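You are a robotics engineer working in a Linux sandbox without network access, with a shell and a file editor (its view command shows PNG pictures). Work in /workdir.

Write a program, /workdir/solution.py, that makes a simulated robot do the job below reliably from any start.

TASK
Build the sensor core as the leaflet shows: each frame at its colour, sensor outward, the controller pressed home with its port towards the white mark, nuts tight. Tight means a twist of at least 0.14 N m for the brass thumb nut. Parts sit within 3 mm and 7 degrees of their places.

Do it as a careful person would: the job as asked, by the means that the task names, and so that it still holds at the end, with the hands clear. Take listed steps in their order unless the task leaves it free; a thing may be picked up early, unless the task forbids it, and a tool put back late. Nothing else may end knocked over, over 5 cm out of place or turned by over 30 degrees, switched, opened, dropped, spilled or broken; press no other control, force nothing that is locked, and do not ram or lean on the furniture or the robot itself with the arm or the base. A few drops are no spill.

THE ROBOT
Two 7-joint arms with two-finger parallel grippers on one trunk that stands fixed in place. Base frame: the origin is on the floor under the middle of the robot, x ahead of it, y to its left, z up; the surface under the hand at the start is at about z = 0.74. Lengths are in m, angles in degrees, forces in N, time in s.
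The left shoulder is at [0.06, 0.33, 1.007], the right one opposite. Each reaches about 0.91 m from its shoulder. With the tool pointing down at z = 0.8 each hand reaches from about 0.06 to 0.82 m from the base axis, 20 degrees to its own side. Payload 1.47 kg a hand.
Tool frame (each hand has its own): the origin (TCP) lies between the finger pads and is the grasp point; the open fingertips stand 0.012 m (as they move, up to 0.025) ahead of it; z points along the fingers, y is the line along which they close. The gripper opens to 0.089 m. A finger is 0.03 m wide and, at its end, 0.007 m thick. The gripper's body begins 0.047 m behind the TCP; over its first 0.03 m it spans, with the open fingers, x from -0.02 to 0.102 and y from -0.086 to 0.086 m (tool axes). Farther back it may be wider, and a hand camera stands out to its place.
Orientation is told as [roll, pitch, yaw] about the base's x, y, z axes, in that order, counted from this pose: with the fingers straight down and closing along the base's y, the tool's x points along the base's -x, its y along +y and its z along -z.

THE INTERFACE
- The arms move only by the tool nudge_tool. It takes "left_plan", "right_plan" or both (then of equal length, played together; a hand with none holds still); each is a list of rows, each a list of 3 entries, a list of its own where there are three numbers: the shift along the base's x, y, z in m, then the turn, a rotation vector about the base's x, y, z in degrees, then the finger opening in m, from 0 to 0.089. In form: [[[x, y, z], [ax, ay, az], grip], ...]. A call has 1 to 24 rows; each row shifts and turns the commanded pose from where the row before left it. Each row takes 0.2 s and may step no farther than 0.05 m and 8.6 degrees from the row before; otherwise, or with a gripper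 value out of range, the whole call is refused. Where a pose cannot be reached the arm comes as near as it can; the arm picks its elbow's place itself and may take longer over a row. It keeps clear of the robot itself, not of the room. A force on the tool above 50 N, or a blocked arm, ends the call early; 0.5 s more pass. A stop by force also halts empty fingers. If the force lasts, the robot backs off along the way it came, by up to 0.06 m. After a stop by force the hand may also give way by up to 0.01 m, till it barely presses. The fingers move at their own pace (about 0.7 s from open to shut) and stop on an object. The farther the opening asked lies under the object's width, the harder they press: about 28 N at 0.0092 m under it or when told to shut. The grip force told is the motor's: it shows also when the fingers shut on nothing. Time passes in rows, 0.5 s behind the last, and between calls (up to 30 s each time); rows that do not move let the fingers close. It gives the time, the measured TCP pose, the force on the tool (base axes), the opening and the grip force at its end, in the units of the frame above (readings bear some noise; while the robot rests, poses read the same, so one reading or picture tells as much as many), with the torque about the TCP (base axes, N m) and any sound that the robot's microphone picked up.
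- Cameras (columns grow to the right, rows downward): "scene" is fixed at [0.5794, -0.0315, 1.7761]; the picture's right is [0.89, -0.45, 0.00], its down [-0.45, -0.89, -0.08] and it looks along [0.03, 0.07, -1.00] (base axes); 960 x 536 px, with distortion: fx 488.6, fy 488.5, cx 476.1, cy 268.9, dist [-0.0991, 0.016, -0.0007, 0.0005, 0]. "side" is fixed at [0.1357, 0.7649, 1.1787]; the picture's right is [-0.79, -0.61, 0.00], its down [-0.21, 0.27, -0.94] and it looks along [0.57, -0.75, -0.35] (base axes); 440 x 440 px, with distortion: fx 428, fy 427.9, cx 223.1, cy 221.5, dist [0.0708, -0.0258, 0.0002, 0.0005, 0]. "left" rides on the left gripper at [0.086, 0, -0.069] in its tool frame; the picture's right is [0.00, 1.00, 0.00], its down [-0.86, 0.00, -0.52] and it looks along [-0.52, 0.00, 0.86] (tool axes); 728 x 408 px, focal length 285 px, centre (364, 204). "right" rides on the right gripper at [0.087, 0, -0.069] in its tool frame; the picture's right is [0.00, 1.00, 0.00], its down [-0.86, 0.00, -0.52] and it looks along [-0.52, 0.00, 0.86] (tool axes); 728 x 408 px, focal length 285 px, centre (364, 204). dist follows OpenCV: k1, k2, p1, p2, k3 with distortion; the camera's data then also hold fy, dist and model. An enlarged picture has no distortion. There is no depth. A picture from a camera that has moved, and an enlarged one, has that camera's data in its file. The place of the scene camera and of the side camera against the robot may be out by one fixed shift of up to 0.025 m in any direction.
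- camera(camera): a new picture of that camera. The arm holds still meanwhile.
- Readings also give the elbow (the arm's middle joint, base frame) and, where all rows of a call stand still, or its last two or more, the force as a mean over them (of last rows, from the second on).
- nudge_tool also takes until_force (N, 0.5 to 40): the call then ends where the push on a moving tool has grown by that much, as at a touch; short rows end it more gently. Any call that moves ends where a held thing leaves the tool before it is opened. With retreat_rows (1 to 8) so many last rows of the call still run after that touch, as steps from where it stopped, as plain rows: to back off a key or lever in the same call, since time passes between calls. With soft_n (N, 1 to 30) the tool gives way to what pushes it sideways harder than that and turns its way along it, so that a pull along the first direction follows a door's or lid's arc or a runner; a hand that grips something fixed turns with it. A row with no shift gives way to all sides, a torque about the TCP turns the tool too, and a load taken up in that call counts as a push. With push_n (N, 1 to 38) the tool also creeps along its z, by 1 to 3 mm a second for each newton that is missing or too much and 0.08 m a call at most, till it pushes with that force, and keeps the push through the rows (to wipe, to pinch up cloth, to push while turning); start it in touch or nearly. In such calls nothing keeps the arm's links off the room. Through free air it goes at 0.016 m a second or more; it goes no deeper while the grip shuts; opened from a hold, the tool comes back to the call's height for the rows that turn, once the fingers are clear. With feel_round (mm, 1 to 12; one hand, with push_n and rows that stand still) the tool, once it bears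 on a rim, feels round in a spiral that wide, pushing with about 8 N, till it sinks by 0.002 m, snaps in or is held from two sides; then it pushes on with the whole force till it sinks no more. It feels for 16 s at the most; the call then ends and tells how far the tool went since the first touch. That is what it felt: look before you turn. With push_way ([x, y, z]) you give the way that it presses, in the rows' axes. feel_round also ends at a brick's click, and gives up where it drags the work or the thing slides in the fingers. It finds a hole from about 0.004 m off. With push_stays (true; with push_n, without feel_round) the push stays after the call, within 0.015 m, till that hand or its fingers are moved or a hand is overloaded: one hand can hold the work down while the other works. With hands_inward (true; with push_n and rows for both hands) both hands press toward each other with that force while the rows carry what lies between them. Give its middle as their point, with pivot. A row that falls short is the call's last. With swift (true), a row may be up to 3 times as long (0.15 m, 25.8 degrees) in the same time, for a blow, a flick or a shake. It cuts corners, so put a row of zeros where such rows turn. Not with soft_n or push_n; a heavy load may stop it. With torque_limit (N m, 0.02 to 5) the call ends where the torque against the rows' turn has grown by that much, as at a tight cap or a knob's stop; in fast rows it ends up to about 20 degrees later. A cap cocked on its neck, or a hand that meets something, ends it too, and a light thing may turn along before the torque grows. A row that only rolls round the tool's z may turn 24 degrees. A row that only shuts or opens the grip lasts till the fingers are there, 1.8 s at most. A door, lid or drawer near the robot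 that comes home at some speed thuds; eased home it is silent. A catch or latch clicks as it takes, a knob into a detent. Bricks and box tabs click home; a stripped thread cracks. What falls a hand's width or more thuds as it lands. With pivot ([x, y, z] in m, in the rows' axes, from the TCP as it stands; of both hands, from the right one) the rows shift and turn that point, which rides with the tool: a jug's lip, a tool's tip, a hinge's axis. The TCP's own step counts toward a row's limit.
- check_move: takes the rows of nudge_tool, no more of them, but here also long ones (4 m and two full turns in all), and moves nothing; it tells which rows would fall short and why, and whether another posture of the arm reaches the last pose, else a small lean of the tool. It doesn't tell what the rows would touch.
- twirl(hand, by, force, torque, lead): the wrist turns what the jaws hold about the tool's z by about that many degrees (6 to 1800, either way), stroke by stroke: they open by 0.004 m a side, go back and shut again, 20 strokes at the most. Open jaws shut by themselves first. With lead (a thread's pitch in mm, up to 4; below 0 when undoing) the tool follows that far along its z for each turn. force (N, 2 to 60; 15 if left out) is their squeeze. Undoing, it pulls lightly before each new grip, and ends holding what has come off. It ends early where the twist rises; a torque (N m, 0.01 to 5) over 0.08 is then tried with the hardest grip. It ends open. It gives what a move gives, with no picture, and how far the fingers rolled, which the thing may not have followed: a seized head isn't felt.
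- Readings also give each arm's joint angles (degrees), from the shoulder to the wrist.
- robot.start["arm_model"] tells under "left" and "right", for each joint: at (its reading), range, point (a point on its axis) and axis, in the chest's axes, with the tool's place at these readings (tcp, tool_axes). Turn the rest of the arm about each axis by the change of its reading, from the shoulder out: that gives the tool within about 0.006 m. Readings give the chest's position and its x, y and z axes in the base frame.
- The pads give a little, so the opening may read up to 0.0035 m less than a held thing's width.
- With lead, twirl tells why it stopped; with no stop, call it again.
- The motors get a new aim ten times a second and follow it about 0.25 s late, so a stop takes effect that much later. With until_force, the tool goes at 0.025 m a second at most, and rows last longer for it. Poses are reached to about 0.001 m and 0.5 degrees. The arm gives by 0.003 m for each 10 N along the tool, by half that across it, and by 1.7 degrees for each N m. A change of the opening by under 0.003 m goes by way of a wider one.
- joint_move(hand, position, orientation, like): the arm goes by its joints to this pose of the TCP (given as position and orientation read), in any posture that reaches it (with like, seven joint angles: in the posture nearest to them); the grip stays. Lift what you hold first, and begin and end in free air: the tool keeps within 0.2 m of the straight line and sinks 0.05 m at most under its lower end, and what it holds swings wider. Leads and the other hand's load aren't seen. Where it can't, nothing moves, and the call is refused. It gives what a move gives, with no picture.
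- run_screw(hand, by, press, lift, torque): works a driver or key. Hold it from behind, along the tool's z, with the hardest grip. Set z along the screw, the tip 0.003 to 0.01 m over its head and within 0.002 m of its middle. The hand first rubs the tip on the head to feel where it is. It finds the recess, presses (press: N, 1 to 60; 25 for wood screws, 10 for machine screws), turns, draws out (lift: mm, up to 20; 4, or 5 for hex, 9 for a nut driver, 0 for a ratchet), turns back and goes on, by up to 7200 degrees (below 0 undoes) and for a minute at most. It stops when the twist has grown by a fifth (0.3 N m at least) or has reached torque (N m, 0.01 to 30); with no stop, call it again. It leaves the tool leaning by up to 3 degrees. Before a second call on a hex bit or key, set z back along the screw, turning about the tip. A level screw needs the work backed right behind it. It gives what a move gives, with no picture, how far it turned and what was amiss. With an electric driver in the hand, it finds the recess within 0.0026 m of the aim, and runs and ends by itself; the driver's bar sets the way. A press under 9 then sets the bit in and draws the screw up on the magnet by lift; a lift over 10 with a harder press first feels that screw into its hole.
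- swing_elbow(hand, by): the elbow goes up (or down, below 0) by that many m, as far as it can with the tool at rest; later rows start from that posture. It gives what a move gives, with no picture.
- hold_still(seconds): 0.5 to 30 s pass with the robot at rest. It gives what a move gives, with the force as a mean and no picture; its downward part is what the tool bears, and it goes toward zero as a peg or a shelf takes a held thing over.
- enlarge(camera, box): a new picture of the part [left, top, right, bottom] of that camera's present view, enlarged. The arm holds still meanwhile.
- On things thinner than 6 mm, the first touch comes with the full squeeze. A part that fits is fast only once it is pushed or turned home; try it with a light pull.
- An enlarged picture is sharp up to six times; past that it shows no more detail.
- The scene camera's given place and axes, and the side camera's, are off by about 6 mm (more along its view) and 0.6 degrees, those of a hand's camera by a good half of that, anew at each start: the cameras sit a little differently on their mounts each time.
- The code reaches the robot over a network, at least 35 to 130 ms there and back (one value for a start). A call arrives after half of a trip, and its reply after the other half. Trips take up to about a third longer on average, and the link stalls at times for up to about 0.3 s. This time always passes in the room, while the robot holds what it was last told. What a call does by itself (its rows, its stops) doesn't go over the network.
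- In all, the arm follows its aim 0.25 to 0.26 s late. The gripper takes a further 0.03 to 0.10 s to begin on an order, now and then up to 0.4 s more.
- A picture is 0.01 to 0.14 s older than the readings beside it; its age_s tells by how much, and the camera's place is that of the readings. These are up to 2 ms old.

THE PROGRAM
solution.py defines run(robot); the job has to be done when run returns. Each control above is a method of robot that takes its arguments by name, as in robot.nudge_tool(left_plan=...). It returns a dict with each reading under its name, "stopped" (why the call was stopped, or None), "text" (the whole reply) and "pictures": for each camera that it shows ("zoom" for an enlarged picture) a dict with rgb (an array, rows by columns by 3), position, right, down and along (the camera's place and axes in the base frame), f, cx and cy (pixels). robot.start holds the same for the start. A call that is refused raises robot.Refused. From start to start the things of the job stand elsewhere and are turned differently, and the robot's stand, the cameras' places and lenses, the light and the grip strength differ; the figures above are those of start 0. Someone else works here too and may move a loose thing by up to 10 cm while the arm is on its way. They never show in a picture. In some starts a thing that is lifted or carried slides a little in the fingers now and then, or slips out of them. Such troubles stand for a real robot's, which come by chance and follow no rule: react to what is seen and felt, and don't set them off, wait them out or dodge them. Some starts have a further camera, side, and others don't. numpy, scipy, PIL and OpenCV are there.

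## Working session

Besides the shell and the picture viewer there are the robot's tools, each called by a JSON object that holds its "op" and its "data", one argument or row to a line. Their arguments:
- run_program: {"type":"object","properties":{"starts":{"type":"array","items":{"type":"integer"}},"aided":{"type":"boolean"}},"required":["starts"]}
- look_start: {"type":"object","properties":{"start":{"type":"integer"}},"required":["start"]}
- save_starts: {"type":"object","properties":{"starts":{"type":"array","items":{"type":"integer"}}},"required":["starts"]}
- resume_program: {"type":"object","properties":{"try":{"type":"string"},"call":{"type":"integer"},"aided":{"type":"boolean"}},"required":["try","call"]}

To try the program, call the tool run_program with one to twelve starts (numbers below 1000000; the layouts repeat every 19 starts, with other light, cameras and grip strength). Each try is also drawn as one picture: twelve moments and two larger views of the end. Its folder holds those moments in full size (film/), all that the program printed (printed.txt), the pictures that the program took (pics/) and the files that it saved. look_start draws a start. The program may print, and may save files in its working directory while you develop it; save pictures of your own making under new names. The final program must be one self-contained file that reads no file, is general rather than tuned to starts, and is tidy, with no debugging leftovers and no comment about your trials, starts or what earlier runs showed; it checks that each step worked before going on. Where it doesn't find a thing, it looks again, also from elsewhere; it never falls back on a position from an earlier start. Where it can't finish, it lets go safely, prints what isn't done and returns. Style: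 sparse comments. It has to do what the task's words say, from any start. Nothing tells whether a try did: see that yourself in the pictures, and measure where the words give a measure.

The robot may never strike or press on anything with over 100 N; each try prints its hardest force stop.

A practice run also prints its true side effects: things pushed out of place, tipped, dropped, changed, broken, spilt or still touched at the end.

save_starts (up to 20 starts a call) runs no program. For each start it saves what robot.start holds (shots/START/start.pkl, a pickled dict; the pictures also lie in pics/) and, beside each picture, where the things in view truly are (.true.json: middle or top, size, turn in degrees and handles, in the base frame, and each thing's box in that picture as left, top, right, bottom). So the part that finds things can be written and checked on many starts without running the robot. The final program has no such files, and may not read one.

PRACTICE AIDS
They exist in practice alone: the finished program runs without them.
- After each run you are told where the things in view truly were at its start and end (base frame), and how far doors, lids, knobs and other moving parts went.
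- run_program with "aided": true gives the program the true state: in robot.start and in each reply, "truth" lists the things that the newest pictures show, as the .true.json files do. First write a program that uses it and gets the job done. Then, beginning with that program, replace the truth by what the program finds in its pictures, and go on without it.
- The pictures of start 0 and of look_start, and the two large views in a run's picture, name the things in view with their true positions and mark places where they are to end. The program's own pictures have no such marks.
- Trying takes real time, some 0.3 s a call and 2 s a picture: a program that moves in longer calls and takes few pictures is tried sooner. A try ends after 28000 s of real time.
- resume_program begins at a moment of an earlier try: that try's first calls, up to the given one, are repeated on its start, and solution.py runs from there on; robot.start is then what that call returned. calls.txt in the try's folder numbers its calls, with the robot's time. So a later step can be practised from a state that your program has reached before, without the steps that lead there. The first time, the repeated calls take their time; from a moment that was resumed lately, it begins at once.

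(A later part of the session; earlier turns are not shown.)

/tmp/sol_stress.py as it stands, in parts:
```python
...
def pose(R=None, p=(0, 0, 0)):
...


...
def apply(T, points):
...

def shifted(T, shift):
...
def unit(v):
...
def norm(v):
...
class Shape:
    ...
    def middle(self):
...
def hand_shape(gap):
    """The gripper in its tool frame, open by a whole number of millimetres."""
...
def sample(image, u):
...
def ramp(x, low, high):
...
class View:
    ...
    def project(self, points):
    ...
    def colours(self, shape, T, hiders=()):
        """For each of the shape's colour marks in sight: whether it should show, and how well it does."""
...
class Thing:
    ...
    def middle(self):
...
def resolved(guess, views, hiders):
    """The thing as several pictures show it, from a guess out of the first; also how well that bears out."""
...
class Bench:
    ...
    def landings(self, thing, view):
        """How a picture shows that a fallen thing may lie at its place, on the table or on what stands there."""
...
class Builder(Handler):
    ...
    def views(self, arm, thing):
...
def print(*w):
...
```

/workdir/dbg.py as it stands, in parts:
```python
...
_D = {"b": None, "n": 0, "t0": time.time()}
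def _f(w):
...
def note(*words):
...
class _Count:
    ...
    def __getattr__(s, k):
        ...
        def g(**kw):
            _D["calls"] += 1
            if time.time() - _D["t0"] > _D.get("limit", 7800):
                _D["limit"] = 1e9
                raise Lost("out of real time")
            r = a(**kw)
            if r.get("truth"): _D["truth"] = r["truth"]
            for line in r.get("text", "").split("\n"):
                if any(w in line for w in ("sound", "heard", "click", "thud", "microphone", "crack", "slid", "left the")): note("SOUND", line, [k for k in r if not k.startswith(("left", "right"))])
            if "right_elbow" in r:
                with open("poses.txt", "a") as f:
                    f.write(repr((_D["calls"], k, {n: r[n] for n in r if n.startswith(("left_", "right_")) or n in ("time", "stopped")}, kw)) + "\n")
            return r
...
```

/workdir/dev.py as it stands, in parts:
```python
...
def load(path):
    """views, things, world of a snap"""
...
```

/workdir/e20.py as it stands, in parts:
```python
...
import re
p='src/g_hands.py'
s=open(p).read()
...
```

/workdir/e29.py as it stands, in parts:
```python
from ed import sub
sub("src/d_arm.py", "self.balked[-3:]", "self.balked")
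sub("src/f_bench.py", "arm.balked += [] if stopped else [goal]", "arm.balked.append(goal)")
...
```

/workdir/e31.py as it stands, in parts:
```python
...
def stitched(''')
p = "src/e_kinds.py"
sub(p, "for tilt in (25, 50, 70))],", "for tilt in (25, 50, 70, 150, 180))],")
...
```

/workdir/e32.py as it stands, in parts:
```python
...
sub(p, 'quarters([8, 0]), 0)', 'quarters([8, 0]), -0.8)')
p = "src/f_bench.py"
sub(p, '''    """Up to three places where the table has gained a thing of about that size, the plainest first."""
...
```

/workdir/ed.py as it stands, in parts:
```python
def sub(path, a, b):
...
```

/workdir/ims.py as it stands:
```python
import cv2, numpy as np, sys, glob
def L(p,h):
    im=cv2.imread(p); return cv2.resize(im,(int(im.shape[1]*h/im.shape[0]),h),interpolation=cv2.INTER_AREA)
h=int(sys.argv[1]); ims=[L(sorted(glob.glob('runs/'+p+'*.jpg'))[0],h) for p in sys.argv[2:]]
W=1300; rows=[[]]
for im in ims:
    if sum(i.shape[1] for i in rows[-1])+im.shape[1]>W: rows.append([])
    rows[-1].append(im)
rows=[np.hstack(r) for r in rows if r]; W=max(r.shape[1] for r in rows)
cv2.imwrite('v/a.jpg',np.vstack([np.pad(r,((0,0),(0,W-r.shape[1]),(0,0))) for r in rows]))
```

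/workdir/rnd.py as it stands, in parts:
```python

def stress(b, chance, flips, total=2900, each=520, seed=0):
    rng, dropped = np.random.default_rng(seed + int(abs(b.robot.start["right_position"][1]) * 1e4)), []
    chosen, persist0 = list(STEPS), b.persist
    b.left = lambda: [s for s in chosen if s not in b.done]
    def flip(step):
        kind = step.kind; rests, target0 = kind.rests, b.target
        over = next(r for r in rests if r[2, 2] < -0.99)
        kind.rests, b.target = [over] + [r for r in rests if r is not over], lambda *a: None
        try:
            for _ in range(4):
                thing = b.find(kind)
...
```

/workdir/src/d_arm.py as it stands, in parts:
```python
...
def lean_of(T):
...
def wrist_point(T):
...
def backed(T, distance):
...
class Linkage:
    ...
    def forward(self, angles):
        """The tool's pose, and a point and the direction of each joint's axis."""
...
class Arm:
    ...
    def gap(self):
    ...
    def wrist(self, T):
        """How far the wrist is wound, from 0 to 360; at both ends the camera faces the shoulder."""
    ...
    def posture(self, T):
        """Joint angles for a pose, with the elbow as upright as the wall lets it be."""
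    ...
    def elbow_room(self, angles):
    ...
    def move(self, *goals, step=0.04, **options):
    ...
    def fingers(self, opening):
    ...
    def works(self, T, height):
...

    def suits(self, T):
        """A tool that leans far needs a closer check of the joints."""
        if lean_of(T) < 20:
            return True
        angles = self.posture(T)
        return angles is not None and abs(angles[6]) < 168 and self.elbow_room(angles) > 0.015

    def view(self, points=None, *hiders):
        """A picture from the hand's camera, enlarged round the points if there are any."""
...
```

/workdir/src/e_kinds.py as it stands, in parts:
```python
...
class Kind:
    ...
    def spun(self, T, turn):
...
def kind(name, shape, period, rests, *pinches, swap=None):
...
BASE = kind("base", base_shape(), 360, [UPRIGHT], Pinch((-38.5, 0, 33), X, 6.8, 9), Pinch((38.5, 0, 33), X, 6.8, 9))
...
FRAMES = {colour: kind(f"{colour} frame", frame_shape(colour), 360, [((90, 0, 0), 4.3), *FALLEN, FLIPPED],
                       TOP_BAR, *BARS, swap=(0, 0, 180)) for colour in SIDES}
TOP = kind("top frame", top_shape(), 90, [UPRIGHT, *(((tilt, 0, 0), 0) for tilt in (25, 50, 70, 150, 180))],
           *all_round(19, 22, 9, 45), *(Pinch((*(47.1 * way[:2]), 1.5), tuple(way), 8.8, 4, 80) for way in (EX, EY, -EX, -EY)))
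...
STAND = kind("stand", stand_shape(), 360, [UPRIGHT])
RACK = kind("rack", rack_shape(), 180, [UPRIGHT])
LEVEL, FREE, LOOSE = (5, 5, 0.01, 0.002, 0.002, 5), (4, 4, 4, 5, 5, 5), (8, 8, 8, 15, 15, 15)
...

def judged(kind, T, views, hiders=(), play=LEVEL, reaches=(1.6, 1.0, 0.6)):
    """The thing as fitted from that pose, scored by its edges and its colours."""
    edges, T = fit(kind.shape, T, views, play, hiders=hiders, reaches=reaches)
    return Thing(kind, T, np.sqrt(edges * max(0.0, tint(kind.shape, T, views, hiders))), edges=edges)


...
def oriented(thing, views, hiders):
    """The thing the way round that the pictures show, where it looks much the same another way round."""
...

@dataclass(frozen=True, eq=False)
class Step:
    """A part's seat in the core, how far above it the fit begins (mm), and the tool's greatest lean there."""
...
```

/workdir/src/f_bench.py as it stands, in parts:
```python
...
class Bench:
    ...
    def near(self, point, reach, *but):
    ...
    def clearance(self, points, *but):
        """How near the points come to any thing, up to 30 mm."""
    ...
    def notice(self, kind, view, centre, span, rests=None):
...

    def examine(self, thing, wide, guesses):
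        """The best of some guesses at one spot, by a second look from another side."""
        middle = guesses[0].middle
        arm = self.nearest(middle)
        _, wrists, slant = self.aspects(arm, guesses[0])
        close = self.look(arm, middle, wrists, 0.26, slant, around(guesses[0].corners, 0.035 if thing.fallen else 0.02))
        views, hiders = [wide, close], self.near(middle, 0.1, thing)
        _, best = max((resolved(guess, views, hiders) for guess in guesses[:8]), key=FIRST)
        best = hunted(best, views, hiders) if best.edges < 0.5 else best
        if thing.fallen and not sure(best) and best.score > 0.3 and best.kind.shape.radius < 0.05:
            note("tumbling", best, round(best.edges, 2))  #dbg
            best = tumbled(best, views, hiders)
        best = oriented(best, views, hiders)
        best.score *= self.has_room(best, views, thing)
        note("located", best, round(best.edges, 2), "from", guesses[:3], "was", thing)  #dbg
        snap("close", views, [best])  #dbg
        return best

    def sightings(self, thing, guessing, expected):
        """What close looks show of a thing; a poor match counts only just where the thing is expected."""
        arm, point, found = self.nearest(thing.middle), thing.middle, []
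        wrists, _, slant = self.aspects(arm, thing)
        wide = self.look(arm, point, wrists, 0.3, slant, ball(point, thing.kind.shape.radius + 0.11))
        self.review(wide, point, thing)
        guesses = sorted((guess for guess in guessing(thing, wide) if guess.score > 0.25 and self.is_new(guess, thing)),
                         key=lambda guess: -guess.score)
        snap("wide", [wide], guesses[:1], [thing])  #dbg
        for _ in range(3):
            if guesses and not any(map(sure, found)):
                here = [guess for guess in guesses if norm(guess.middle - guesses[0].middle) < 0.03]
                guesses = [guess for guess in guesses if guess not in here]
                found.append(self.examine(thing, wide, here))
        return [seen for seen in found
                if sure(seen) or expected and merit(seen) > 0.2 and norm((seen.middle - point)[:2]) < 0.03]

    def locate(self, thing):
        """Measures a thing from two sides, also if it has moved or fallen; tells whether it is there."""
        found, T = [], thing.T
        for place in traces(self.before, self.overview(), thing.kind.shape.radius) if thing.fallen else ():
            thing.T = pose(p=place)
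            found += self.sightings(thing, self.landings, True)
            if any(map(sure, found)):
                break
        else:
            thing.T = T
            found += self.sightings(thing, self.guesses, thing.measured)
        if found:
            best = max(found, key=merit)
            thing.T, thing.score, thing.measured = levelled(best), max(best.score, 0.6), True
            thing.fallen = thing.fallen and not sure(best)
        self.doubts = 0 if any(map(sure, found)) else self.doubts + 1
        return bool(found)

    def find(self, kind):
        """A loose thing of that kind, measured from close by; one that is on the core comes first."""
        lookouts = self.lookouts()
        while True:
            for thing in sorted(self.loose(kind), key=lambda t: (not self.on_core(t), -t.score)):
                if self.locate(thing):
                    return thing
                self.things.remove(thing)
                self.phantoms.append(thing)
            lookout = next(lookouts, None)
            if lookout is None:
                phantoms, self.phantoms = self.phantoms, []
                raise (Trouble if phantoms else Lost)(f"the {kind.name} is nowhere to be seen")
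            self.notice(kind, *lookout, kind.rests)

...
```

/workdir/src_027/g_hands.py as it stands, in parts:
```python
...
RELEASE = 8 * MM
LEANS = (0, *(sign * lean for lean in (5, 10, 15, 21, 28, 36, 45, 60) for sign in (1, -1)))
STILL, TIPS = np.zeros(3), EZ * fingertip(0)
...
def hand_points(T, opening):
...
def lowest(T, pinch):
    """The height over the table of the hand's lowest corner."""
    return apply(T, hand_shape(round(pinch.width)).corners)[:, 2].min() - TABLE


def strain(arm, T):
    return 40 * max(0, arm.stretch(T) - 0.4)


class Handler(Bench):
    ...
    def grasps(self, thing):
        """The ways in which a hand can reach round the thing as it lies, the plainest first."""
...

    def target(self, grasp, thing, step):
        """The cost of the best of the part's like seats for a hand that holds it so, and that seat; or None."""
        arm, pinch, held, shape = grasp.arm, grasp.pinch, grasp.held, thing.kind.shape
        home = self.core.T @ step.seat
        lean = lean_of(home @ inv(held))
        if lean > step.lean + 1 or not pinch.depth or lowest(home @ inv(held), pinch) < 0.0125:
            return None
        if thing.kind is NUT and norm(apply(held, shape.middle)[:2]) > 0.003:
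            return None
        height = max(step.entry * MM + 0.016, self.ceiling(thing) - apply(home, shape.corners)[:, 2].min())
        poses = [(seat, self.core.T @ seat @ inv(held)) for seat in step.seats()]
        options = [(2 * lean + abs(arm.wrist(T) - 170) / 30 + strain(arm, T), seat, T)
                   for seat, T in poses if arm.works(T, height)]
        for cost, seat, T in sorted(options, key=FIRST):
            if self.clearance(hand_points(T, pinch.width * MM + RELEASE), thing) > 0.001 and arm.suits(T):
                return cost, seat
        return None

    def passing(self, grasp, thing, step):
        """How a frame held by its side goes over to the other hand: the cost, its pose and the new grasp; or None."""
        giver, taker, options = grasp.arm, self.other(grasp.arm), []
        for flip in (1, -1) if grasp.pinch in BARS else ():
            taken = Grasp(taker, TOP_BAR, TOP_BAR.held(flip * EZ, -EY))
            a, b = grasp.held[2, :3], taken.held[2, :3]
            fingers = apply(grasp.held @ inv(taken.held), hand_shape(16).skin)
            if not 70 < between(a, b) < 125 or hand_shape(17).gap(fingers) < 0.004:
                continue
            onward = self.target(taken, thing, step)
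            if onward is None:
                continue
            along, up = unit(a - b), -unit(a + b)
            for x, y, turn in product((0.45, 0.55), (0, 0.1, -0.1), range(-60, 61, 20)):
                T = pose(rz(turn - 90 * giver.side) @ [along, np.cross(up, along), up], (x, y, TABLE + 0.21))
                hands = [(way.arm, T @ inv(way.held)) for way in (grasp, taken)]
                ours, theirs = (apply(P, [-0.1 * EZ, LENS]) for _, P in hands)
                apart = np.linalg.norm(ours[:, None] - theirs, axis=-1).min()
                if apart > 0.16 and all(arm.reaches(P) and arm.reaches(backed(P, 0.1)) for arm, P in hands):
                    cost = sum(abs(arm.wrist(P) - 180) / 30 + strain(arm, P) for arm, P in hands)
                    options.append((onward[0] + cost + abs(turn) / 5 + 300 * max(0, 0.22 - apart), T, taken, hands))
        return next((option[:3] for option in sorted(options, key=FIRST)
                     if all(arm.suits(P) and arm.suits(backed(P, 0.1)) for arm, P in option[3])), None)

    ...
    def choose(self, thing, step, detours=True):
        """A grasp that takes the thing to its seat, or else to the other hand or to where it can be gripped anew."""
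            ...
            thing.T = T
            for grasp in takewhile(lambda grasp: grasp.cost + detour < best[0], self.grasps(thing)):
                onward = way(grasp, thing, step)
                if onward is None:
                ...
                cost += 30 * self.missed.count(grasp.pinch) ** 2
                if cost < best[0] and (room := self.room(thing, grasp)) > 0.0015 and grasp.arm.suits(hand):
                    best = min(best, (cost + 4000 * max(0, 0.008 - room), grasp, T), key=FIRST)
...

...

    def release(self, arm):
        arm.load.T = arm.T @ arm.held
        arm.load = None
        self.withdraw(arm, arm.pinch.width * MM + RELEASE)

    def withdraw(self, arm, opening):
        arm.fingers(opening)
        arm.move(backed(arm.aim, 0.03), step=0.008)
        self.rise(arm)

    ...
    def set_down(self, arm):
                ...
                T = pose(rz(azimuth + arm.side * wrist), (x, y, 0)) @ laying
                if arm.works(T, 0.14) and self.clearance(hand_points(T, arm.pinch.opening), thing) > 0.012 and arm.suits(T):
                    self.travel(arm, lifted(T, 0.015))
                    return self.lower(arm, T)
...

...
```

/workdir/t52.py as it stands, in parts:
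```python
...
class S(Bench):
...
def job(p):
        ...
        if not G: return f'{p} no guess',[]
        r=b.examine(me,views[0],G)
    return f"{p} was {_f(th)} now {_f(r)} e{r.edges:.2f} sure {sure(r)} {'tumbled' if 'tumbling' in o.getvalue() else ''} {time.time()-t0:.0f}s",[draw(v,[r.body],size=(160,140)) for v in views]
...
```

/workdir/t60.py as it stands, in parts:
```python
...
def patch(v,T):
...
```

View /workdir/v/a.jpg

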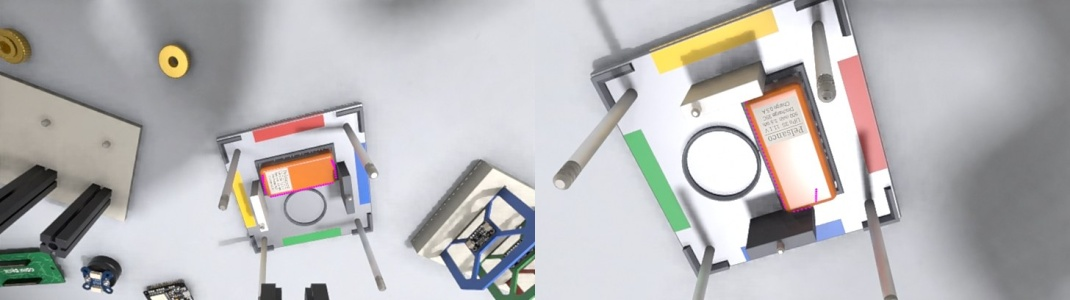

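```bash
cd /workdir && sed -n '/^class Shape/,$p' src/a_geom.py | sed -n '/def solid/,/def walls/p;/def gap/,/def seen/p;/def skin/,/^$/p' | head -70; sed -n '/^def base_shape/,/^def battery/p;/^def stand_shape/,/^def hand_shape/p' src/b_models.py | grep -v "mark\|paint"; sed -n '/^def fit/,/^def calibrate/p' src/c_vision.py
```

```text
    def solid(self, polygon, z0, z1):
        polygon = polygon[::max(1, len(polygon) // 12)]
        along = unit(np.roll(polygon, -1, 0) - polygon)
        out = np.c_[along[:, 1], -along[:, 0], np.zeros(len(polygon))]
        limits = np.r_[(out[:, :2] * polygon).sum(1), z1, -z0]
        corners = np.array([[*p, z] for p in polygon for z in (z0, z1)])
        self.solids.append((np.vstack([out, EZ, -EZ]), limits * MM, corners * MM))

    def prism(self, polygon, z0, z1, rims="oo"):
        self.walls(polygon, z0, z1, rims)
        self.solid(polygon, z0, z1)

    def include(self, other, T):
        """Takes in another shape's edges and solids at that pose."""
        R, rows = T[:3, :3], other.table
        self.rows += np.c_[apply(T, rows[:, :3]), rows[:, 3:12] @ np.kron(np.eye(3), R.T), rows[:, 12]].tolist()
        self.solids += [(normals @ R.T, limits + normals @ R.T @ T[:3, 3], apply(T, corners))
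                        for normals, limits, corners in other.solids]

    @cached_property
    def table(self):
        return np.array(self.rows)

    @cached_property
    def corners(self):
        return np.vstack([s[2] for s in self.solids])

    @cached_property
    def middle(self):
        return (self.corners.min(0) + self.corners.max(0)) / 2

    @cached_property
    def radius(self):
        return np.linalg.norm(self.corners - self.middle, axis=1).max()

    @cached_property
    def skin(self):
    def skin(self):
        """Points over the solids' surfaces."""
        """Points over the solids' surfaces."""
        points = []
        points = []
        for _, _, corners in self.solids:
        for _, _, corners in self.solids:
            low, high = corners[::2], corners[1::2]
            low, high = corners[::2], corners[1::2]
            ring = np.vstack([np.linspace(a, b, int(norm(b - a) / 0.004) + 1, endpoint=False)
            ring = np.vstack([np.linspace(a, b, int(norm(b - a) / 0.004) + 1, endpoint=False)
                              for a, b in sides(low)])
                              for a, b in sides(low)])
            height = high[0, 2] - low[0, 2]
            height = high[0, 2] - low[0, 2]
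            points += [ring + EZ * h for h in np.linspace(0, height, int(height / 0.005) + 2)]
            points += [ring + EZ * h for h in np.linspace(0, height, int(height / 0.005) + 2)]
            core = (ring[::2] + ring.mean(0)) / 2
            core = (ring[::2] + ring.mean(0)) / 2
            points += [core, core + EZ * height]
            points += [core, core + EZ * height]
        return np.vstack(points)
        return np.vstack(points)


    @cached_property
    def plain(self):
        """The bare outlines of the solids."""
        plain = Shape()
        plain.marks = self.marks
        for _, _, corners in self.solids:
            plain.prism(corners[::2, :2] / MM, *corners[:2, 2] / MM)
        return plain
def base_shape():
    s = Shape(2.5)
    s.solid(rect(-62, 62, -62, 62), 0, PLATE - 0.2)
    for strip in quarters([[59.9, 29.9], [51.3, 29.9], [51.3, -29.9], [59.9, -29.9]]):
    for colour, spots in zip(SIDES, quarters([[56.5, -22], [56.5, 0], [56.5, 22]])):
    for x, y in quarters([ROD, ROD]):
        s.prism(circle(x, y, 2.8), PLATE, 93, "--")
        s.prism(circle(x, y, 3.0), 94, ROD_TIP - 2, "--")
    s.walls(rect(-32.2, 32.2, -33.7, -4.3), PLATE, PLATE + 3.3, hole=True)
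    s.walls(np.array([[-35, -19], [-35, -36], [35, -36], [35, -19]]), PLATE, PLATE + 3.3, closed=False)
    s.walls(circle(0, 19.5, 18.25), PLATE, PLATE + 3.3, hole=True)
    s.walls(circle(0, 19.5, 20.3), PLATE, PLATE + 3.3)
    for x, y in ((38.5, 11), (-38.5, 0)):
        s.prism(rect(x - 3.4, x + 3.4, -17.9, 17.9), PLATE, SUPPORT, "-a")
        s.prism(circle(x, y, 1.9), SUPPORT, 46, "--")
    for bracket in quarters([[40.1, 60.4], [40.1, 56.6], [56.6, 56.6], [56.6, 40.1], [60.4, 40.1]]):
        s.walls(bracket, PLATE, PLATE + 3.9, closed=False)
    return s


def battery_shape():
def stand_shape():
    s = Shape(4)
    s.prism(rect(-52, 52, -96, 96), 0, 8, "oa")
    for y in (-72, -24, 24, 72):
        s.prism(circle(-24, y, 2.4), 8, 14, "--")
    return s


def rack_shape():
    s = Shape(4)
    s.prism(rect(-50, 50, -88, 88), 0, 22, "aa")
    for y in SLOTS:
    return s


@lru_cache
def hand_shape(gap):
def fit(shape, T, views, play, axes=np.eye(3), about=None, hiders=(), reaches=(1.6, 1.0, 0.6, 0.4)):
    """Pulls a pose onto the pictures' edges; play is its spread in mm and degrees along the axes."""
    about = apply(T, shape.middle) if about is None else about
    stiffness = 1 / (np.array(play, float) * [MM, MM, MM, 1, 1, 1]) ** 2
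    x, now = np.zeros(6), T
    for reach in np.array(reaches) * MM:
        points, normals, offset, weight = map(np.concatenate, zip(*(v.match(shape, now, reach, hiders) for v in views)))
        J = twist_rows(points, normals, about + axes @ x[:3], axes)
        x = x + robust_solve(J, offset, weight, reach, stiffness, x)
        now = twisted(T, x, about, axes)
    return agreement(shape, now, views, hiders), now


def sighting(shape, T, view):
    """Matches for a level thing that one picture shows up to 25 mm from where it was expected."""
    middle = apply(T, shape.middle)
    poses = [turned(T, EZ * angle, middle) for angle in (-3, 0, 3)]
    found = sweep(shape, poses, [view], grid(0.025, 0.002), 0.002, keep=3)
    _, there = max((fit(shape, P, [view], (5, 5, 5, 1, 1, 5)) for _, P in found), key=FIRST)
    points = np.repeat(apply(T, shape.corners), 2, 0)
    normals = unit(np.cross(points - view.eye, np.tile(view.camera[:3, :2].T, (len(shape.corners), 1))))
    offset = ((apply(there @ inv(T), points) - points) * normals).sum(1)
    return points, normals, offset, np.ones(len(offset))


def calibrate(shape, T, views):
```

```bash
cd /workdir && cp -r src src_033 && cat > e33.py <<'E'
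from ed import sub
sub('src/e_kinds.py','''def judged(kind, T, views, hiders=(), play=LEVEL, reaches=(1.6, 1.0, 0.6)):
    """The thing as fitted from that pose, scored by its edges and its colours."""
    edges, T = fit(kind.shape, T, views, play, hiders=hiders, reaches=reaches)
''','''def buried(kind, T, hiders):
    """How deep a part would be in the plate of the base, the stand or the rack; only frames go into the rack."""
    plates, depth = (BASE.shape, STAND.shape, RACK.shape)[:2 if kind in FRAMES.values() else 3], 0
    for shape, where in hiders:
        if shape in plates and kind.pinches:
            inside = shape.solids[0][2].max(0) - apply(inv(where) @ T, kind.shape.skin)
            within = ((inside > 0.008) & (inside < np.ptp(shape.corners, axis=0) - 0.008))[:, :2].all(1)
            depth = inside[within, 2].max(initial=depth)
    return depth


def judged(kind, T, views, hiders=(), play=LEVEL, reaches=(1.6, 1.0, 0.6)):
    """The thing as fitted from that pose, scored by its edges and its colours."""
    edges, T = fit(kind.shape, T, views, play, hiders=hiders, reaches=reaches)
    edges *= 1 - 0.6 * ramp(buried(kind, T, hiders), 0.0025, 0.006)
''')
sub('src/e_kinds.py','''@dataclass(frozen=True, eq=False)
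class Step:''','''def way_up(frame, before, views):
    """A frame's pose as it most likely came from the one before, or as the row of pads under its sensor shows."""
    x, y = np.meshgrid(np.arange(-7.5, 7.6, 0.25), np.arange(-7.5, -5.1, 0.2))
    spots, wave = np.c_[x.ravel(), y.ravel(), [2.7] * x.size] * MM, np.exp(2j * np.pi * x[0] / 2.54)

    def evidence(T):
        patches = [sample(view.tones, view.project(apply(T, spots)).reshape(*x.shape, 2))[..., 0]
                   for view in views if unit(view.eye - T[:3, 3]) @ T[:3, 2] > 0.3]
        pads = sum(np.abs(cv2.blur(patch - patch.mean(), (1, 5)) @ wave).max() / len(wave) for patch in patches)
        return pads + np.exp(2 * np.trace(T[:3, :3].T @ before[:3, :3])) / 400

    return max(frame.T, frame.kind.spun(frame.T, frame.kind.swap), key=evidence)


@dataclass(frozen=True, eq=False)
class Step:''')
sub('src/e_kinds.py','''    spots, wave = np.c_[x.ravel()''','''    points, wave = np.c_[x.ravel()''')
sub('src/e_kinds.py','apply(T, spots)).reshape','apply(T, points)).reshape')
# locate: keep the thing's own pose apart from the place that is looked at
sub('src/f_bench.py','''        best = oriented(best, views, hiders)
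''','''        best = oriented(best, views, hiders)
        if best.kind in FRAMES.values():
            best.T = way_up(best, before, views)
''')
sub('src/f_bench.py','def examine(self, thing, wide, guesses):','def examine(self, thing, before, wide, guesses):')
sub('src/f_bench.py','self.examine(thing, wide, here)','self.examine(thing, before, wide, here)')
sub('src/f_bench.py','def sightings(self, thing, guessing, expected):','def sightings(self, thing, before, guessing, expected):')
sub('src/f_bench.py','self.sightings(thing, self.landings, True)','self.sightings(thing, T, self.landings, True)')
sub('src/f_bench.py','self.sightings(thing, self.guesses, thing.measured)','self.sightings(thing, T, self.guesses, thing.measured)')
sub('src/f_bench.py','''        if found:
            best = max(found, key=merit)''','''        if thing.measured and not (found or thing.fallen):
            thing.fallen = True
            return self.locate(thing)
        if found:
            best = max(found, key=merit)''')
sub('src/f_bench.py','self.notice(kind, *lookout, kind.rests)','self.notice(kind, *lookout, kind.stable if kind is TOP else kind.rests)')
# wrist clearance
sub('src/d_arm.py','''    def suits(self, T):
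        """A tool that leans far needs a closer check of the joints."""
        if lean_of(T) < 20:
            return True
        angles = self.posture(T)
        return angles is not None and abs(angles[6]) < 168 and self.elbow_room(angles) > 0.015

''','')
sub('src/g_hands.py','''    def target(self, grasp, thing, step):''','''    def suits(self, arm, T):
        """A tool that leans far needs a closer check of the joints, and of what is under the wrist."""
        if lean_of(T) < 20:
            return True
        angles = arm.posture(T)
        if angles is None or abs(angles[6]) > 168 or arm.elbow_room(angles) < 0.015:
            return False
        hubs = np.array([arm.linkage.forward(angles)[1][4], wrist_point(T)])
        gaps = [shape.gap(apply(inv(P), hubs)) for shape, P in self.near(hubs[1], 0.2, arm.load)]
        return min([hubs[:, 2].min() - TABLE, *gaps]) > 0.07

    def target(self, grasp, thing, step):''')
sub('src/g_hands.py','> 0.001 and arm.suits(T):','> 0.001 and self.suits(arm, T):')
sub('src/g_hands.py','all(arm.suits(P) and arm.suits(backed(P, 0.1)) for arm, P in option[3])','all(self.suits(arm, P) and self.suits(arm, backed(P, 0.1)) for arm, P in option[3])')
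sub('src/g_hands.py','grasp.arm.suits(hand)','self.suits(grasp.arm, hand)')
sub('src/g_hands.py','''    """The height over the table of the hand's lowest corner."""
    return apply(T, hand_shape(round(pinch.width)).corners)[:, 2].min() - TABLE
''','''    """The height over the table of the hand's lowest corner, less a margin for all but the fingers."""
    corners = hand_shape(round(pinch.width)).corners
    return (apply(T, corners)[:, 2] - 0.006 * (corners[:, 2] < -0.06)).min() - TABLE
''')
sub('src/g_hands.py','28, 36, 45, 60)','28, 36, 41, 45, 60)')
sub('src/g_hands.py','''            for grasp in takewhile(lambda grasp: grasp.cost + detour < best[0], self.grasps(thing)):
''','''            detour += 150 * (kind in FRAMES.values() and T is not poses[0])
            for grasp in takewhile(lambda grasp: grasp.cost + detour < best[0], self.grasps(thing)):
''')
sub('src/g_hands.py','''    def release(self, arm):
        arm.load.T = arm.T @ arm.held
        arm.load = None
        self.withdraw(arm, arm.pinch.width * MM + RELEASE)

    def withdraw(self, arm, opening):
        arm.fingers(opening)
        arm.move(backed(arm.aim, 0.03), step=0.008)
''','''    def release(self, arm):
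        thing, arm.load = arm.load, None
        thing.T = arm.T @ arm.held
        self.withdraw(arm, arm.pinch.width * MM + RELEASE, thing)

    def withdraw(self, arm, opening, thing=None):
        arm.fingers(opening)
        arm.move(drawn_out(arm.aim, thing), step=0.008)
''')
sub('src/g_hands.py','''def strain(arm, T):''','''def drawn_out(T, thing):
    """Where the hand goes on letting go; the top frame, stood on its edge, would hang on a rising finger."""
    return shifted(T, -0.1 * T[:3, 2]) if thing and thing.kind is TOP and lean_of(T) > 55 else backed(T, 0.03)


def strain(arm, T):''')
sub('src/g_hands.py','''                if arm.works(T, 0.14) and self.clearance(hand_points(T, arm.pinch.opening), thing) > 0.012 and arm.suits(T):
''','''                if all(arm.works(P, 0.11) and self.clearance(hand_points(P, arm.pinch.opening), thing) > 0.012
                       and self.suits(arm, P) for P in (T, drawn_out(T, thing))):
''')
sub('dbg.py','''            if r.get("truth")''','''            hard = r.get("hardest press of base, trunk or arm so far")
            if hard and hard != _D.get("hard"): _D["hard"] = hard; note("PRESS", hard); print("PRESS", hard, _D["calls"])
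            if r.get("truth")''')
sub('t52.py','b.examine(me,views[0],G)','b.examine(me,th.T,views[0],G)')
E
python3 e33.py && ./mk && grep -n "suits" src/*.py fake.py mc.py | cut -c1-120; python3 t52.py 033_start2/k013 033_start2/k021 033_start2/k035 033_start2/k045 033_start15/k114 033_start15/k118 033_start8/k158 033_start8/k146; cat mc.py | head -50
```

```text
unused ['os']
src/g_hands.py:75:    def suits(self, arm, T):
src/g_hands.py:100:            if self.clearance(hand_points(T, pinch.width * MM + RELEASE), thing) > 0.001 and self.sui
src/g_hands.py:126:                     if all(self.suits(arm, P) and self.suits(arm, backed(P, 0.1)) for arm, P in opti
src/g_hands.py:160:                if cost < best[0] and (room := self.room(thing, grasp)) > 0.0015 and self.suits(grasp
src/g_hands.py:264:                       and self.suits(arm, P) for P in (T, drawn_out(T, thing))):
033_start2/k013 was <battery (511.4,57.6,752.6|-53.6 t93.1) s0.00> now <battery (515.0,60.6,747.7|-53.1 t5.4) s0.78> e0.80 sure True  4s
033_start2/k021 was <battery (485.9,36.2,751.1|-53.3 t96.3) s0.00> now <battery (515.1,59.4,748.6|-53.1 t4.0) s0.82> e0.78 sure True  4s
033_start2/k035 was <battery (493.8,275.3,754.8|178.7 t91.0) s0.00> now <battery (495.9,317.3,780.5|178.1 t88.5) s0.34> e0.55 sure False tumbled 38s
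033_start2/k045 was <battery (480.1,331.4,751.0|-2.3 t90.6) s0.00> now <battery (454.9,328.4,779.3|177.4 t179.7) s0.38> e0.52 sure False tumbled 35s
033_start15/k114 was <nut (501.8,-262.8,745.6|-82.5 t43.6) s0.00> now <nut (501.8,-262.8,745.6|-83.2 t43.6) s0.86> e0.75 sure True  1s
033_start15/k118 was <nut (509.4,9.7,753.4|-0.4 t179.1) s0.00> now <nut (519.2,-14.2,737.2|-0.0 t3.5) s0.59> e0.53 sure False tumbled 22s
033_start8/k158 was <green frame (652.9,181.7,741.0|134.1 t1.0) s0.00> now <green frame (652.9,181.7,741.0|134.1 t0.8) s0.84> e0.74 sure True  3s
033_start8/k146 was <green frame (423.8,322.4,795.7|-27.0 t55.7) s0.00> now <green frame (423.8,322.4,795.7|-27.0 t55.7) s0.76> e0.77 sure True tumbled 26s
"""python3 mc.py KIND N: random drops through the planner"""
import fake, copy, io, contextlib, multiprocessing as mp
from fake import *
from fake import _f
IDX=dict(battery=0,motor=1,deck=2,controller=3,post=5,blue=8,red=10,top=12,nut=14)
def job(a):
    name,seed=a;rng=np.random.default_rng(seed);n=seed%19
    r=Fake(n);b=B(r);r.b=b;b.world=W[n];b.picks=[];LOG.clear()
    b.survey();b.align_scene(b.core.T)
    site=b.core_site()
    if site is not None: b.core.T=site
    i=IDX[name];step=STEPS[i]
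    for st in STEPS[:i]:
        t=b.loose(st.kind)[0];t.T=b.core.T@st.seat;t.seated=True
    th=b.loose(step.kind)[0];m=th.middle;kind=th.kind
    rests={POSTS:[kind.rests[-1]],NUT:[kind.rests[0],kind.rests[2%len(kind.rests)],kind.rests[-1]]}.get(kind) or ([kind.rests[1],kind.rests[-1]] if 'frame' in kind.name and kind is not TOP else kind.rests[kind is DECK:])
    k=rng.integers(len(rests));rest=rests[k]
    while True:
        p=m+(b.core.middle-m)*rng.uniform(0,.9)+rng.normal(0,.04,3);th.T=pose(rz(rng.uniform(0,360)),(p[0],p[1],TABLE))@rest
        if b.clearance(apply(th.T,kind.shape.skin),th)>0 and not b.on_core(th) and min(kind.shape.gap(apply(inv(th.T)@o.T,o.kind.shape.skin)) for o in b.things if o is not th)>0: break
    th.score=.99;T0=th.T;t0=time.time();out=io.StringIO()
    try:
        with contextlib.redirect_stdout(out): b.persist(b.attempt,step,tries=7)
        res='ok'
    except Lost as e: res='LOST '+str(e)[:6]
    tr=set(out.getvalue().splitlines())
    return f"{res} {name} {seed} rest{k} {_f(T0)} cpu{time.time()-t0:.0f} room{r.minroom*1e3:.0f} j7 {r.j7:.0f} sag{r.sag*1e3:.0f} "+' '.join(b.picks)+(f" {[t[14:] for t in tr]}" if tr else '')
if __name__=='__main__':
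    seeds=range(int(sys.argv[2])) if ',' not in sys.argv[2] else [int(s) for s in sys.argv[2].split(',') if s]
    with mp.Pool(2) as p:
        for r in p.imap(job,[(k,s) for k in sys.argv[1].split(',') for s in seeds]): print(r,flush=True)
```

```bash
cd /workdir && cat > t63.py <<'E'
from dev import *
from dev import _f
import dev
views,(th,),world=load('runs/033_start15/k118_close.pkl')
print([_f(t) for t in world if t.kind is NUT])
me=min((t for t in world if t.kind is th.kind and not t.seated),key=lambda t:norm(t.middle-th.middle))
hid=[t.body for t in world if t is not me and norm(t.middle-th.middle)<.2]
print(buried(NUT,th.T,hid), judged(NUT,th.T,views,hid,FREE).edges)
import t52
b=t52.S(world,views); me.T=pose(p=(*th.middle[:2],TABLE+.01))
for g in b.landings(me,views[0]):
    m,r=resolved(g,views,hid); print(_f(g),'->',round(m,2),_f(r),round(r.edges,2))
E
python3 t63.py; python3 ims.py 260 033_start15/k118
```

```text
['<nut (469.7,29.3,835.6|-161.5 t1.1) s0.60>', '<nut (516.0,-13.0,750.0|0.0) s0.60>', '<nut (515.3,-9.4,740.0|2.0) s0.60>', '<nut (394.0,86.1,740.0|0.2) s0.60>']
0.0 0.6919109249632762
<nut (511.5,-11.4,756.3|65.7 t132.0) s0.72> -> 0.32 <nut (511.9,-11.0,756.3|63.0 t133.8) s0.00> 0.55
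<nut (502.3,-13.8,770.9|145.8 t48.0) s0.60> -> 0.39 <nut (512.1,-16.6,748.2|140.0 t41.1) s0.63> 0.58
<nut (493.0,3.7,775.9|152.6 t90.0) s0.55> -> 0.26 <nut (505.8,1.6,745.2|155.2 t80.3) s0.60> 0.37
<nut (503.8,-6.8,781.3|33.7 t132.0) s0.55> -> 0.32 <nut (515.5,-9.9,760.6|31.5 t160.9) s0.47> 0.54
<nut (493.0,-2.1,795.9|10.9 t48.0) s0.44> -> 0.13 <nut (504.8,-4.1,777.7|21.2 t48.9) s0.33> 0.26
<nut (520.7,-15.1,750.9|-108.2 t90.0) s0.44> -> 0.29 <nut (522.4,-15.0,758.0|-104.1 t92.2) s0.41> 0.39
<nut (515.6,-15.6,752.2|-0.0 t180.0) s0.30> -> 0.56 <nut (518.8,-14.9,752.7|-0.1 t177.5) s0.62> 0.52
<nut (481.8,-0.6,820.9|70.8 t48.0) s0.23> -> 0.08 <nut (480.6,-5.7,819.9|73.1 t50.8) s0.23> 0.22
<nut (521.9,-16.3,745.9|-117.1 t48.0) s0.00> -> 0.0 <nut (521.6,-16.1,746.2|-116.9 t45.5) s0.00> 0.56
<nut (518.0,-14.3,740.0|-0.1) s0.00> -> 0.0 <nut (517.3,-14.3,741.5|-1.5 t1.0) s0.00> 0.75
```

View /workdir/v/a.jpg

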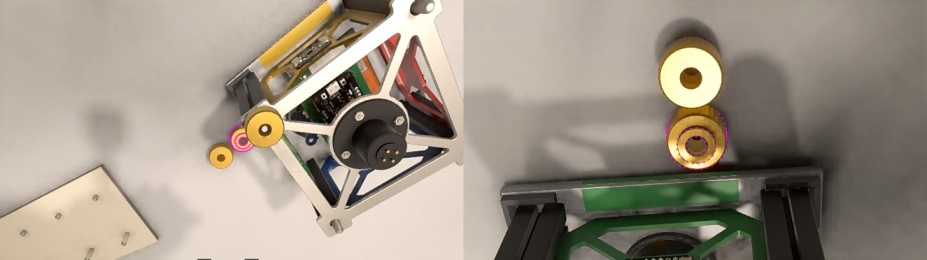

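```bash
cd /workdir && time timeout 570 python3 mc.py battery,motor,deck,controller,post,blue,nut 19 > /tmp/mc.txt; awk '{print $1}' /tmp/mc.txt | sort | uniq -c; grep -v "^ok" /tmp/mc.txt | cut -c1-260
```

```text
     19 LOST
    114 ok
LOST unseen controller 7 rest3 (886.3,-80.4,753.7|109.1 t80.0) cpu0 room1000 j7 156 sag0 
LOST trying blue 0 rest1 (632.3,144.3,742.7|-101.1 t180.0) cpu5 room22 j7 151 sag2 blu:l21*(10,11) blu:r21 ['the fingers did not close on the blue frame.']
LOST trying blue 1 rest0 (378.4,25.3,741.0|-17.9) cpu4 room14 j7 144 sag6 blu:l21*(10,11) blu:r21 ['the fingers did not close on the blue frame.']
LOST trying blue 2 rest1 (598.9,175.9,742.7|-24.2 t180.0) cpu1 room18 j7 164 sag4 blu:l21 ['the fingers did not close on the blue frame.']
LOST trying blue 3 rest1 (371.3,272.5,742.7|-61.2 t180.0) cpu3 room26 j7 151 sag0 blu:l28 ['the fingers did not close on the blue frame.']
LOST trying blue 4 rest1 (441.0,177.1,742.7|-25.3 t180.0) cpu4 room22 j7 157 sag5 blu:l21*(10,11) blu:r21 ['the fingers did not close on the blue frame.']
LOST trying blue 5 rest1 (390.8,287.3,742.7|161.0 t180.0) cpu4 room16 j7 164 sag6 blu:l21*(10,11) blu:r21 ['the fingers did not close on the blue frame.']
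LOST trying blue 7 rest1 (654.0,142.8,742.7|-172.2 t180.0) cpu5 room123 j7 156 sag3 blu:l21*(10,11) blu:r21 ['the fingers did not close on the blue frame.']
LOST trying blue 8 rest1 (355.1,151.4,742.7|-46.5 t180.0) cpu4 room7 j7 155 sag6 blu:l21*(10,11) blu:r21 ['the fingers did not close on the blue frame.']
LOST trying blue 9 rest0 (474.5,145.6,741.0|-179.7) cpu4 room24 j7 157 sag3 blu:l21*(10,11) blu:r21 ['the fingers did not close on the blue frame.']
LOST trying blue 10 rest1 (435.9,133.7,742.7|53.8 t180.0) cpu5 room12 j7 155 sag4 blu:r21*(10,11) blu:l21 ['the fingers did not close on the blue frame.']
LOST trying blue 11 rest0 (526.8,148.3,741.0|-109.0) cpu3 room34 j7 156 sag0 blu:l21 ['the fingers did not close on the blue frame.']
LOST trying blue 12 rest1 (622.3,110.4,742.7|58.6 t180.0) cpu4 room25 j7 155 sag2 blu:l28 ['the fingers did not close on the blue frame.']
LOST trying blue 13 rest1 (587.4,132.9,742.7|167.9 t180.0) cpu4 room23 j7 155 sag4 blu:l21*(10,11) blu:r21 ['the fingers did not close on the blue frame.']
LOST trying blue 14 rest0 (609.4,228.4,741.0|-47.1) cpu3 room26 j7 157 sag0 blu:l21 ['the fingers did not close on the blue frame.']
LOST trying blue 15 rest1 (586.6,183.3,742.7|-131.0 t180.0) cpu5 room17 j7 154 sag5 blu:l21*(10,11) blu:r21 ['the fingers did not close on the blue frame.']
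LOST trying blue 16 rest1 (607.4,21.7,742.7|-15.9 t180.0) cpu4 room132 j7 164 sag7 blu:l21*(10,11) blu:r21 ['the fingers did not close on the blue frame.']
LOST trying blue 17 rest1 (545.3,161.8,742.7|59.4 t180.0) cpu3 room15 j7 158 sag0 blu:l21 ['the fingers did not close on the blue frame.']
LOST trying blue 18 rest1 (421.5,131.1,742.7|-50.5 t180.0) cpu3 room21 j7 164 sag3 blu:l21 ['the fingers did not close on the blue frame.']
real	9m27.053s
user	17m39.228s
sys	0m0.418s
```

```bash
cd /workdir && grep -n "gap" fake.py | head; sed -i 's/def stress(b, chance, flips, total=2900, each=520, seed=0):/def stress(b, chance, flips, total=2000, each=600, seed=1, count=13):/; s/chosen, persist0 = list(STEPS), b.persist/chosen, persist0 = list(STEPS[:count]), b.persist/' rnd.py && cp rnd.py s9.py && echo 'def only(b): stress(b, {"": 0.28, "top": 0.5, "motor": 0.5, "battery": 0.5, "deck": 0.4, "controller": 0.4}, {"top frame": 0.25})' >> s9.py && ./mk s9.py
```

```text
36:        a.readings[a.name+'_finger_gap']=g if g>0 else s.width
unused ['os']
```

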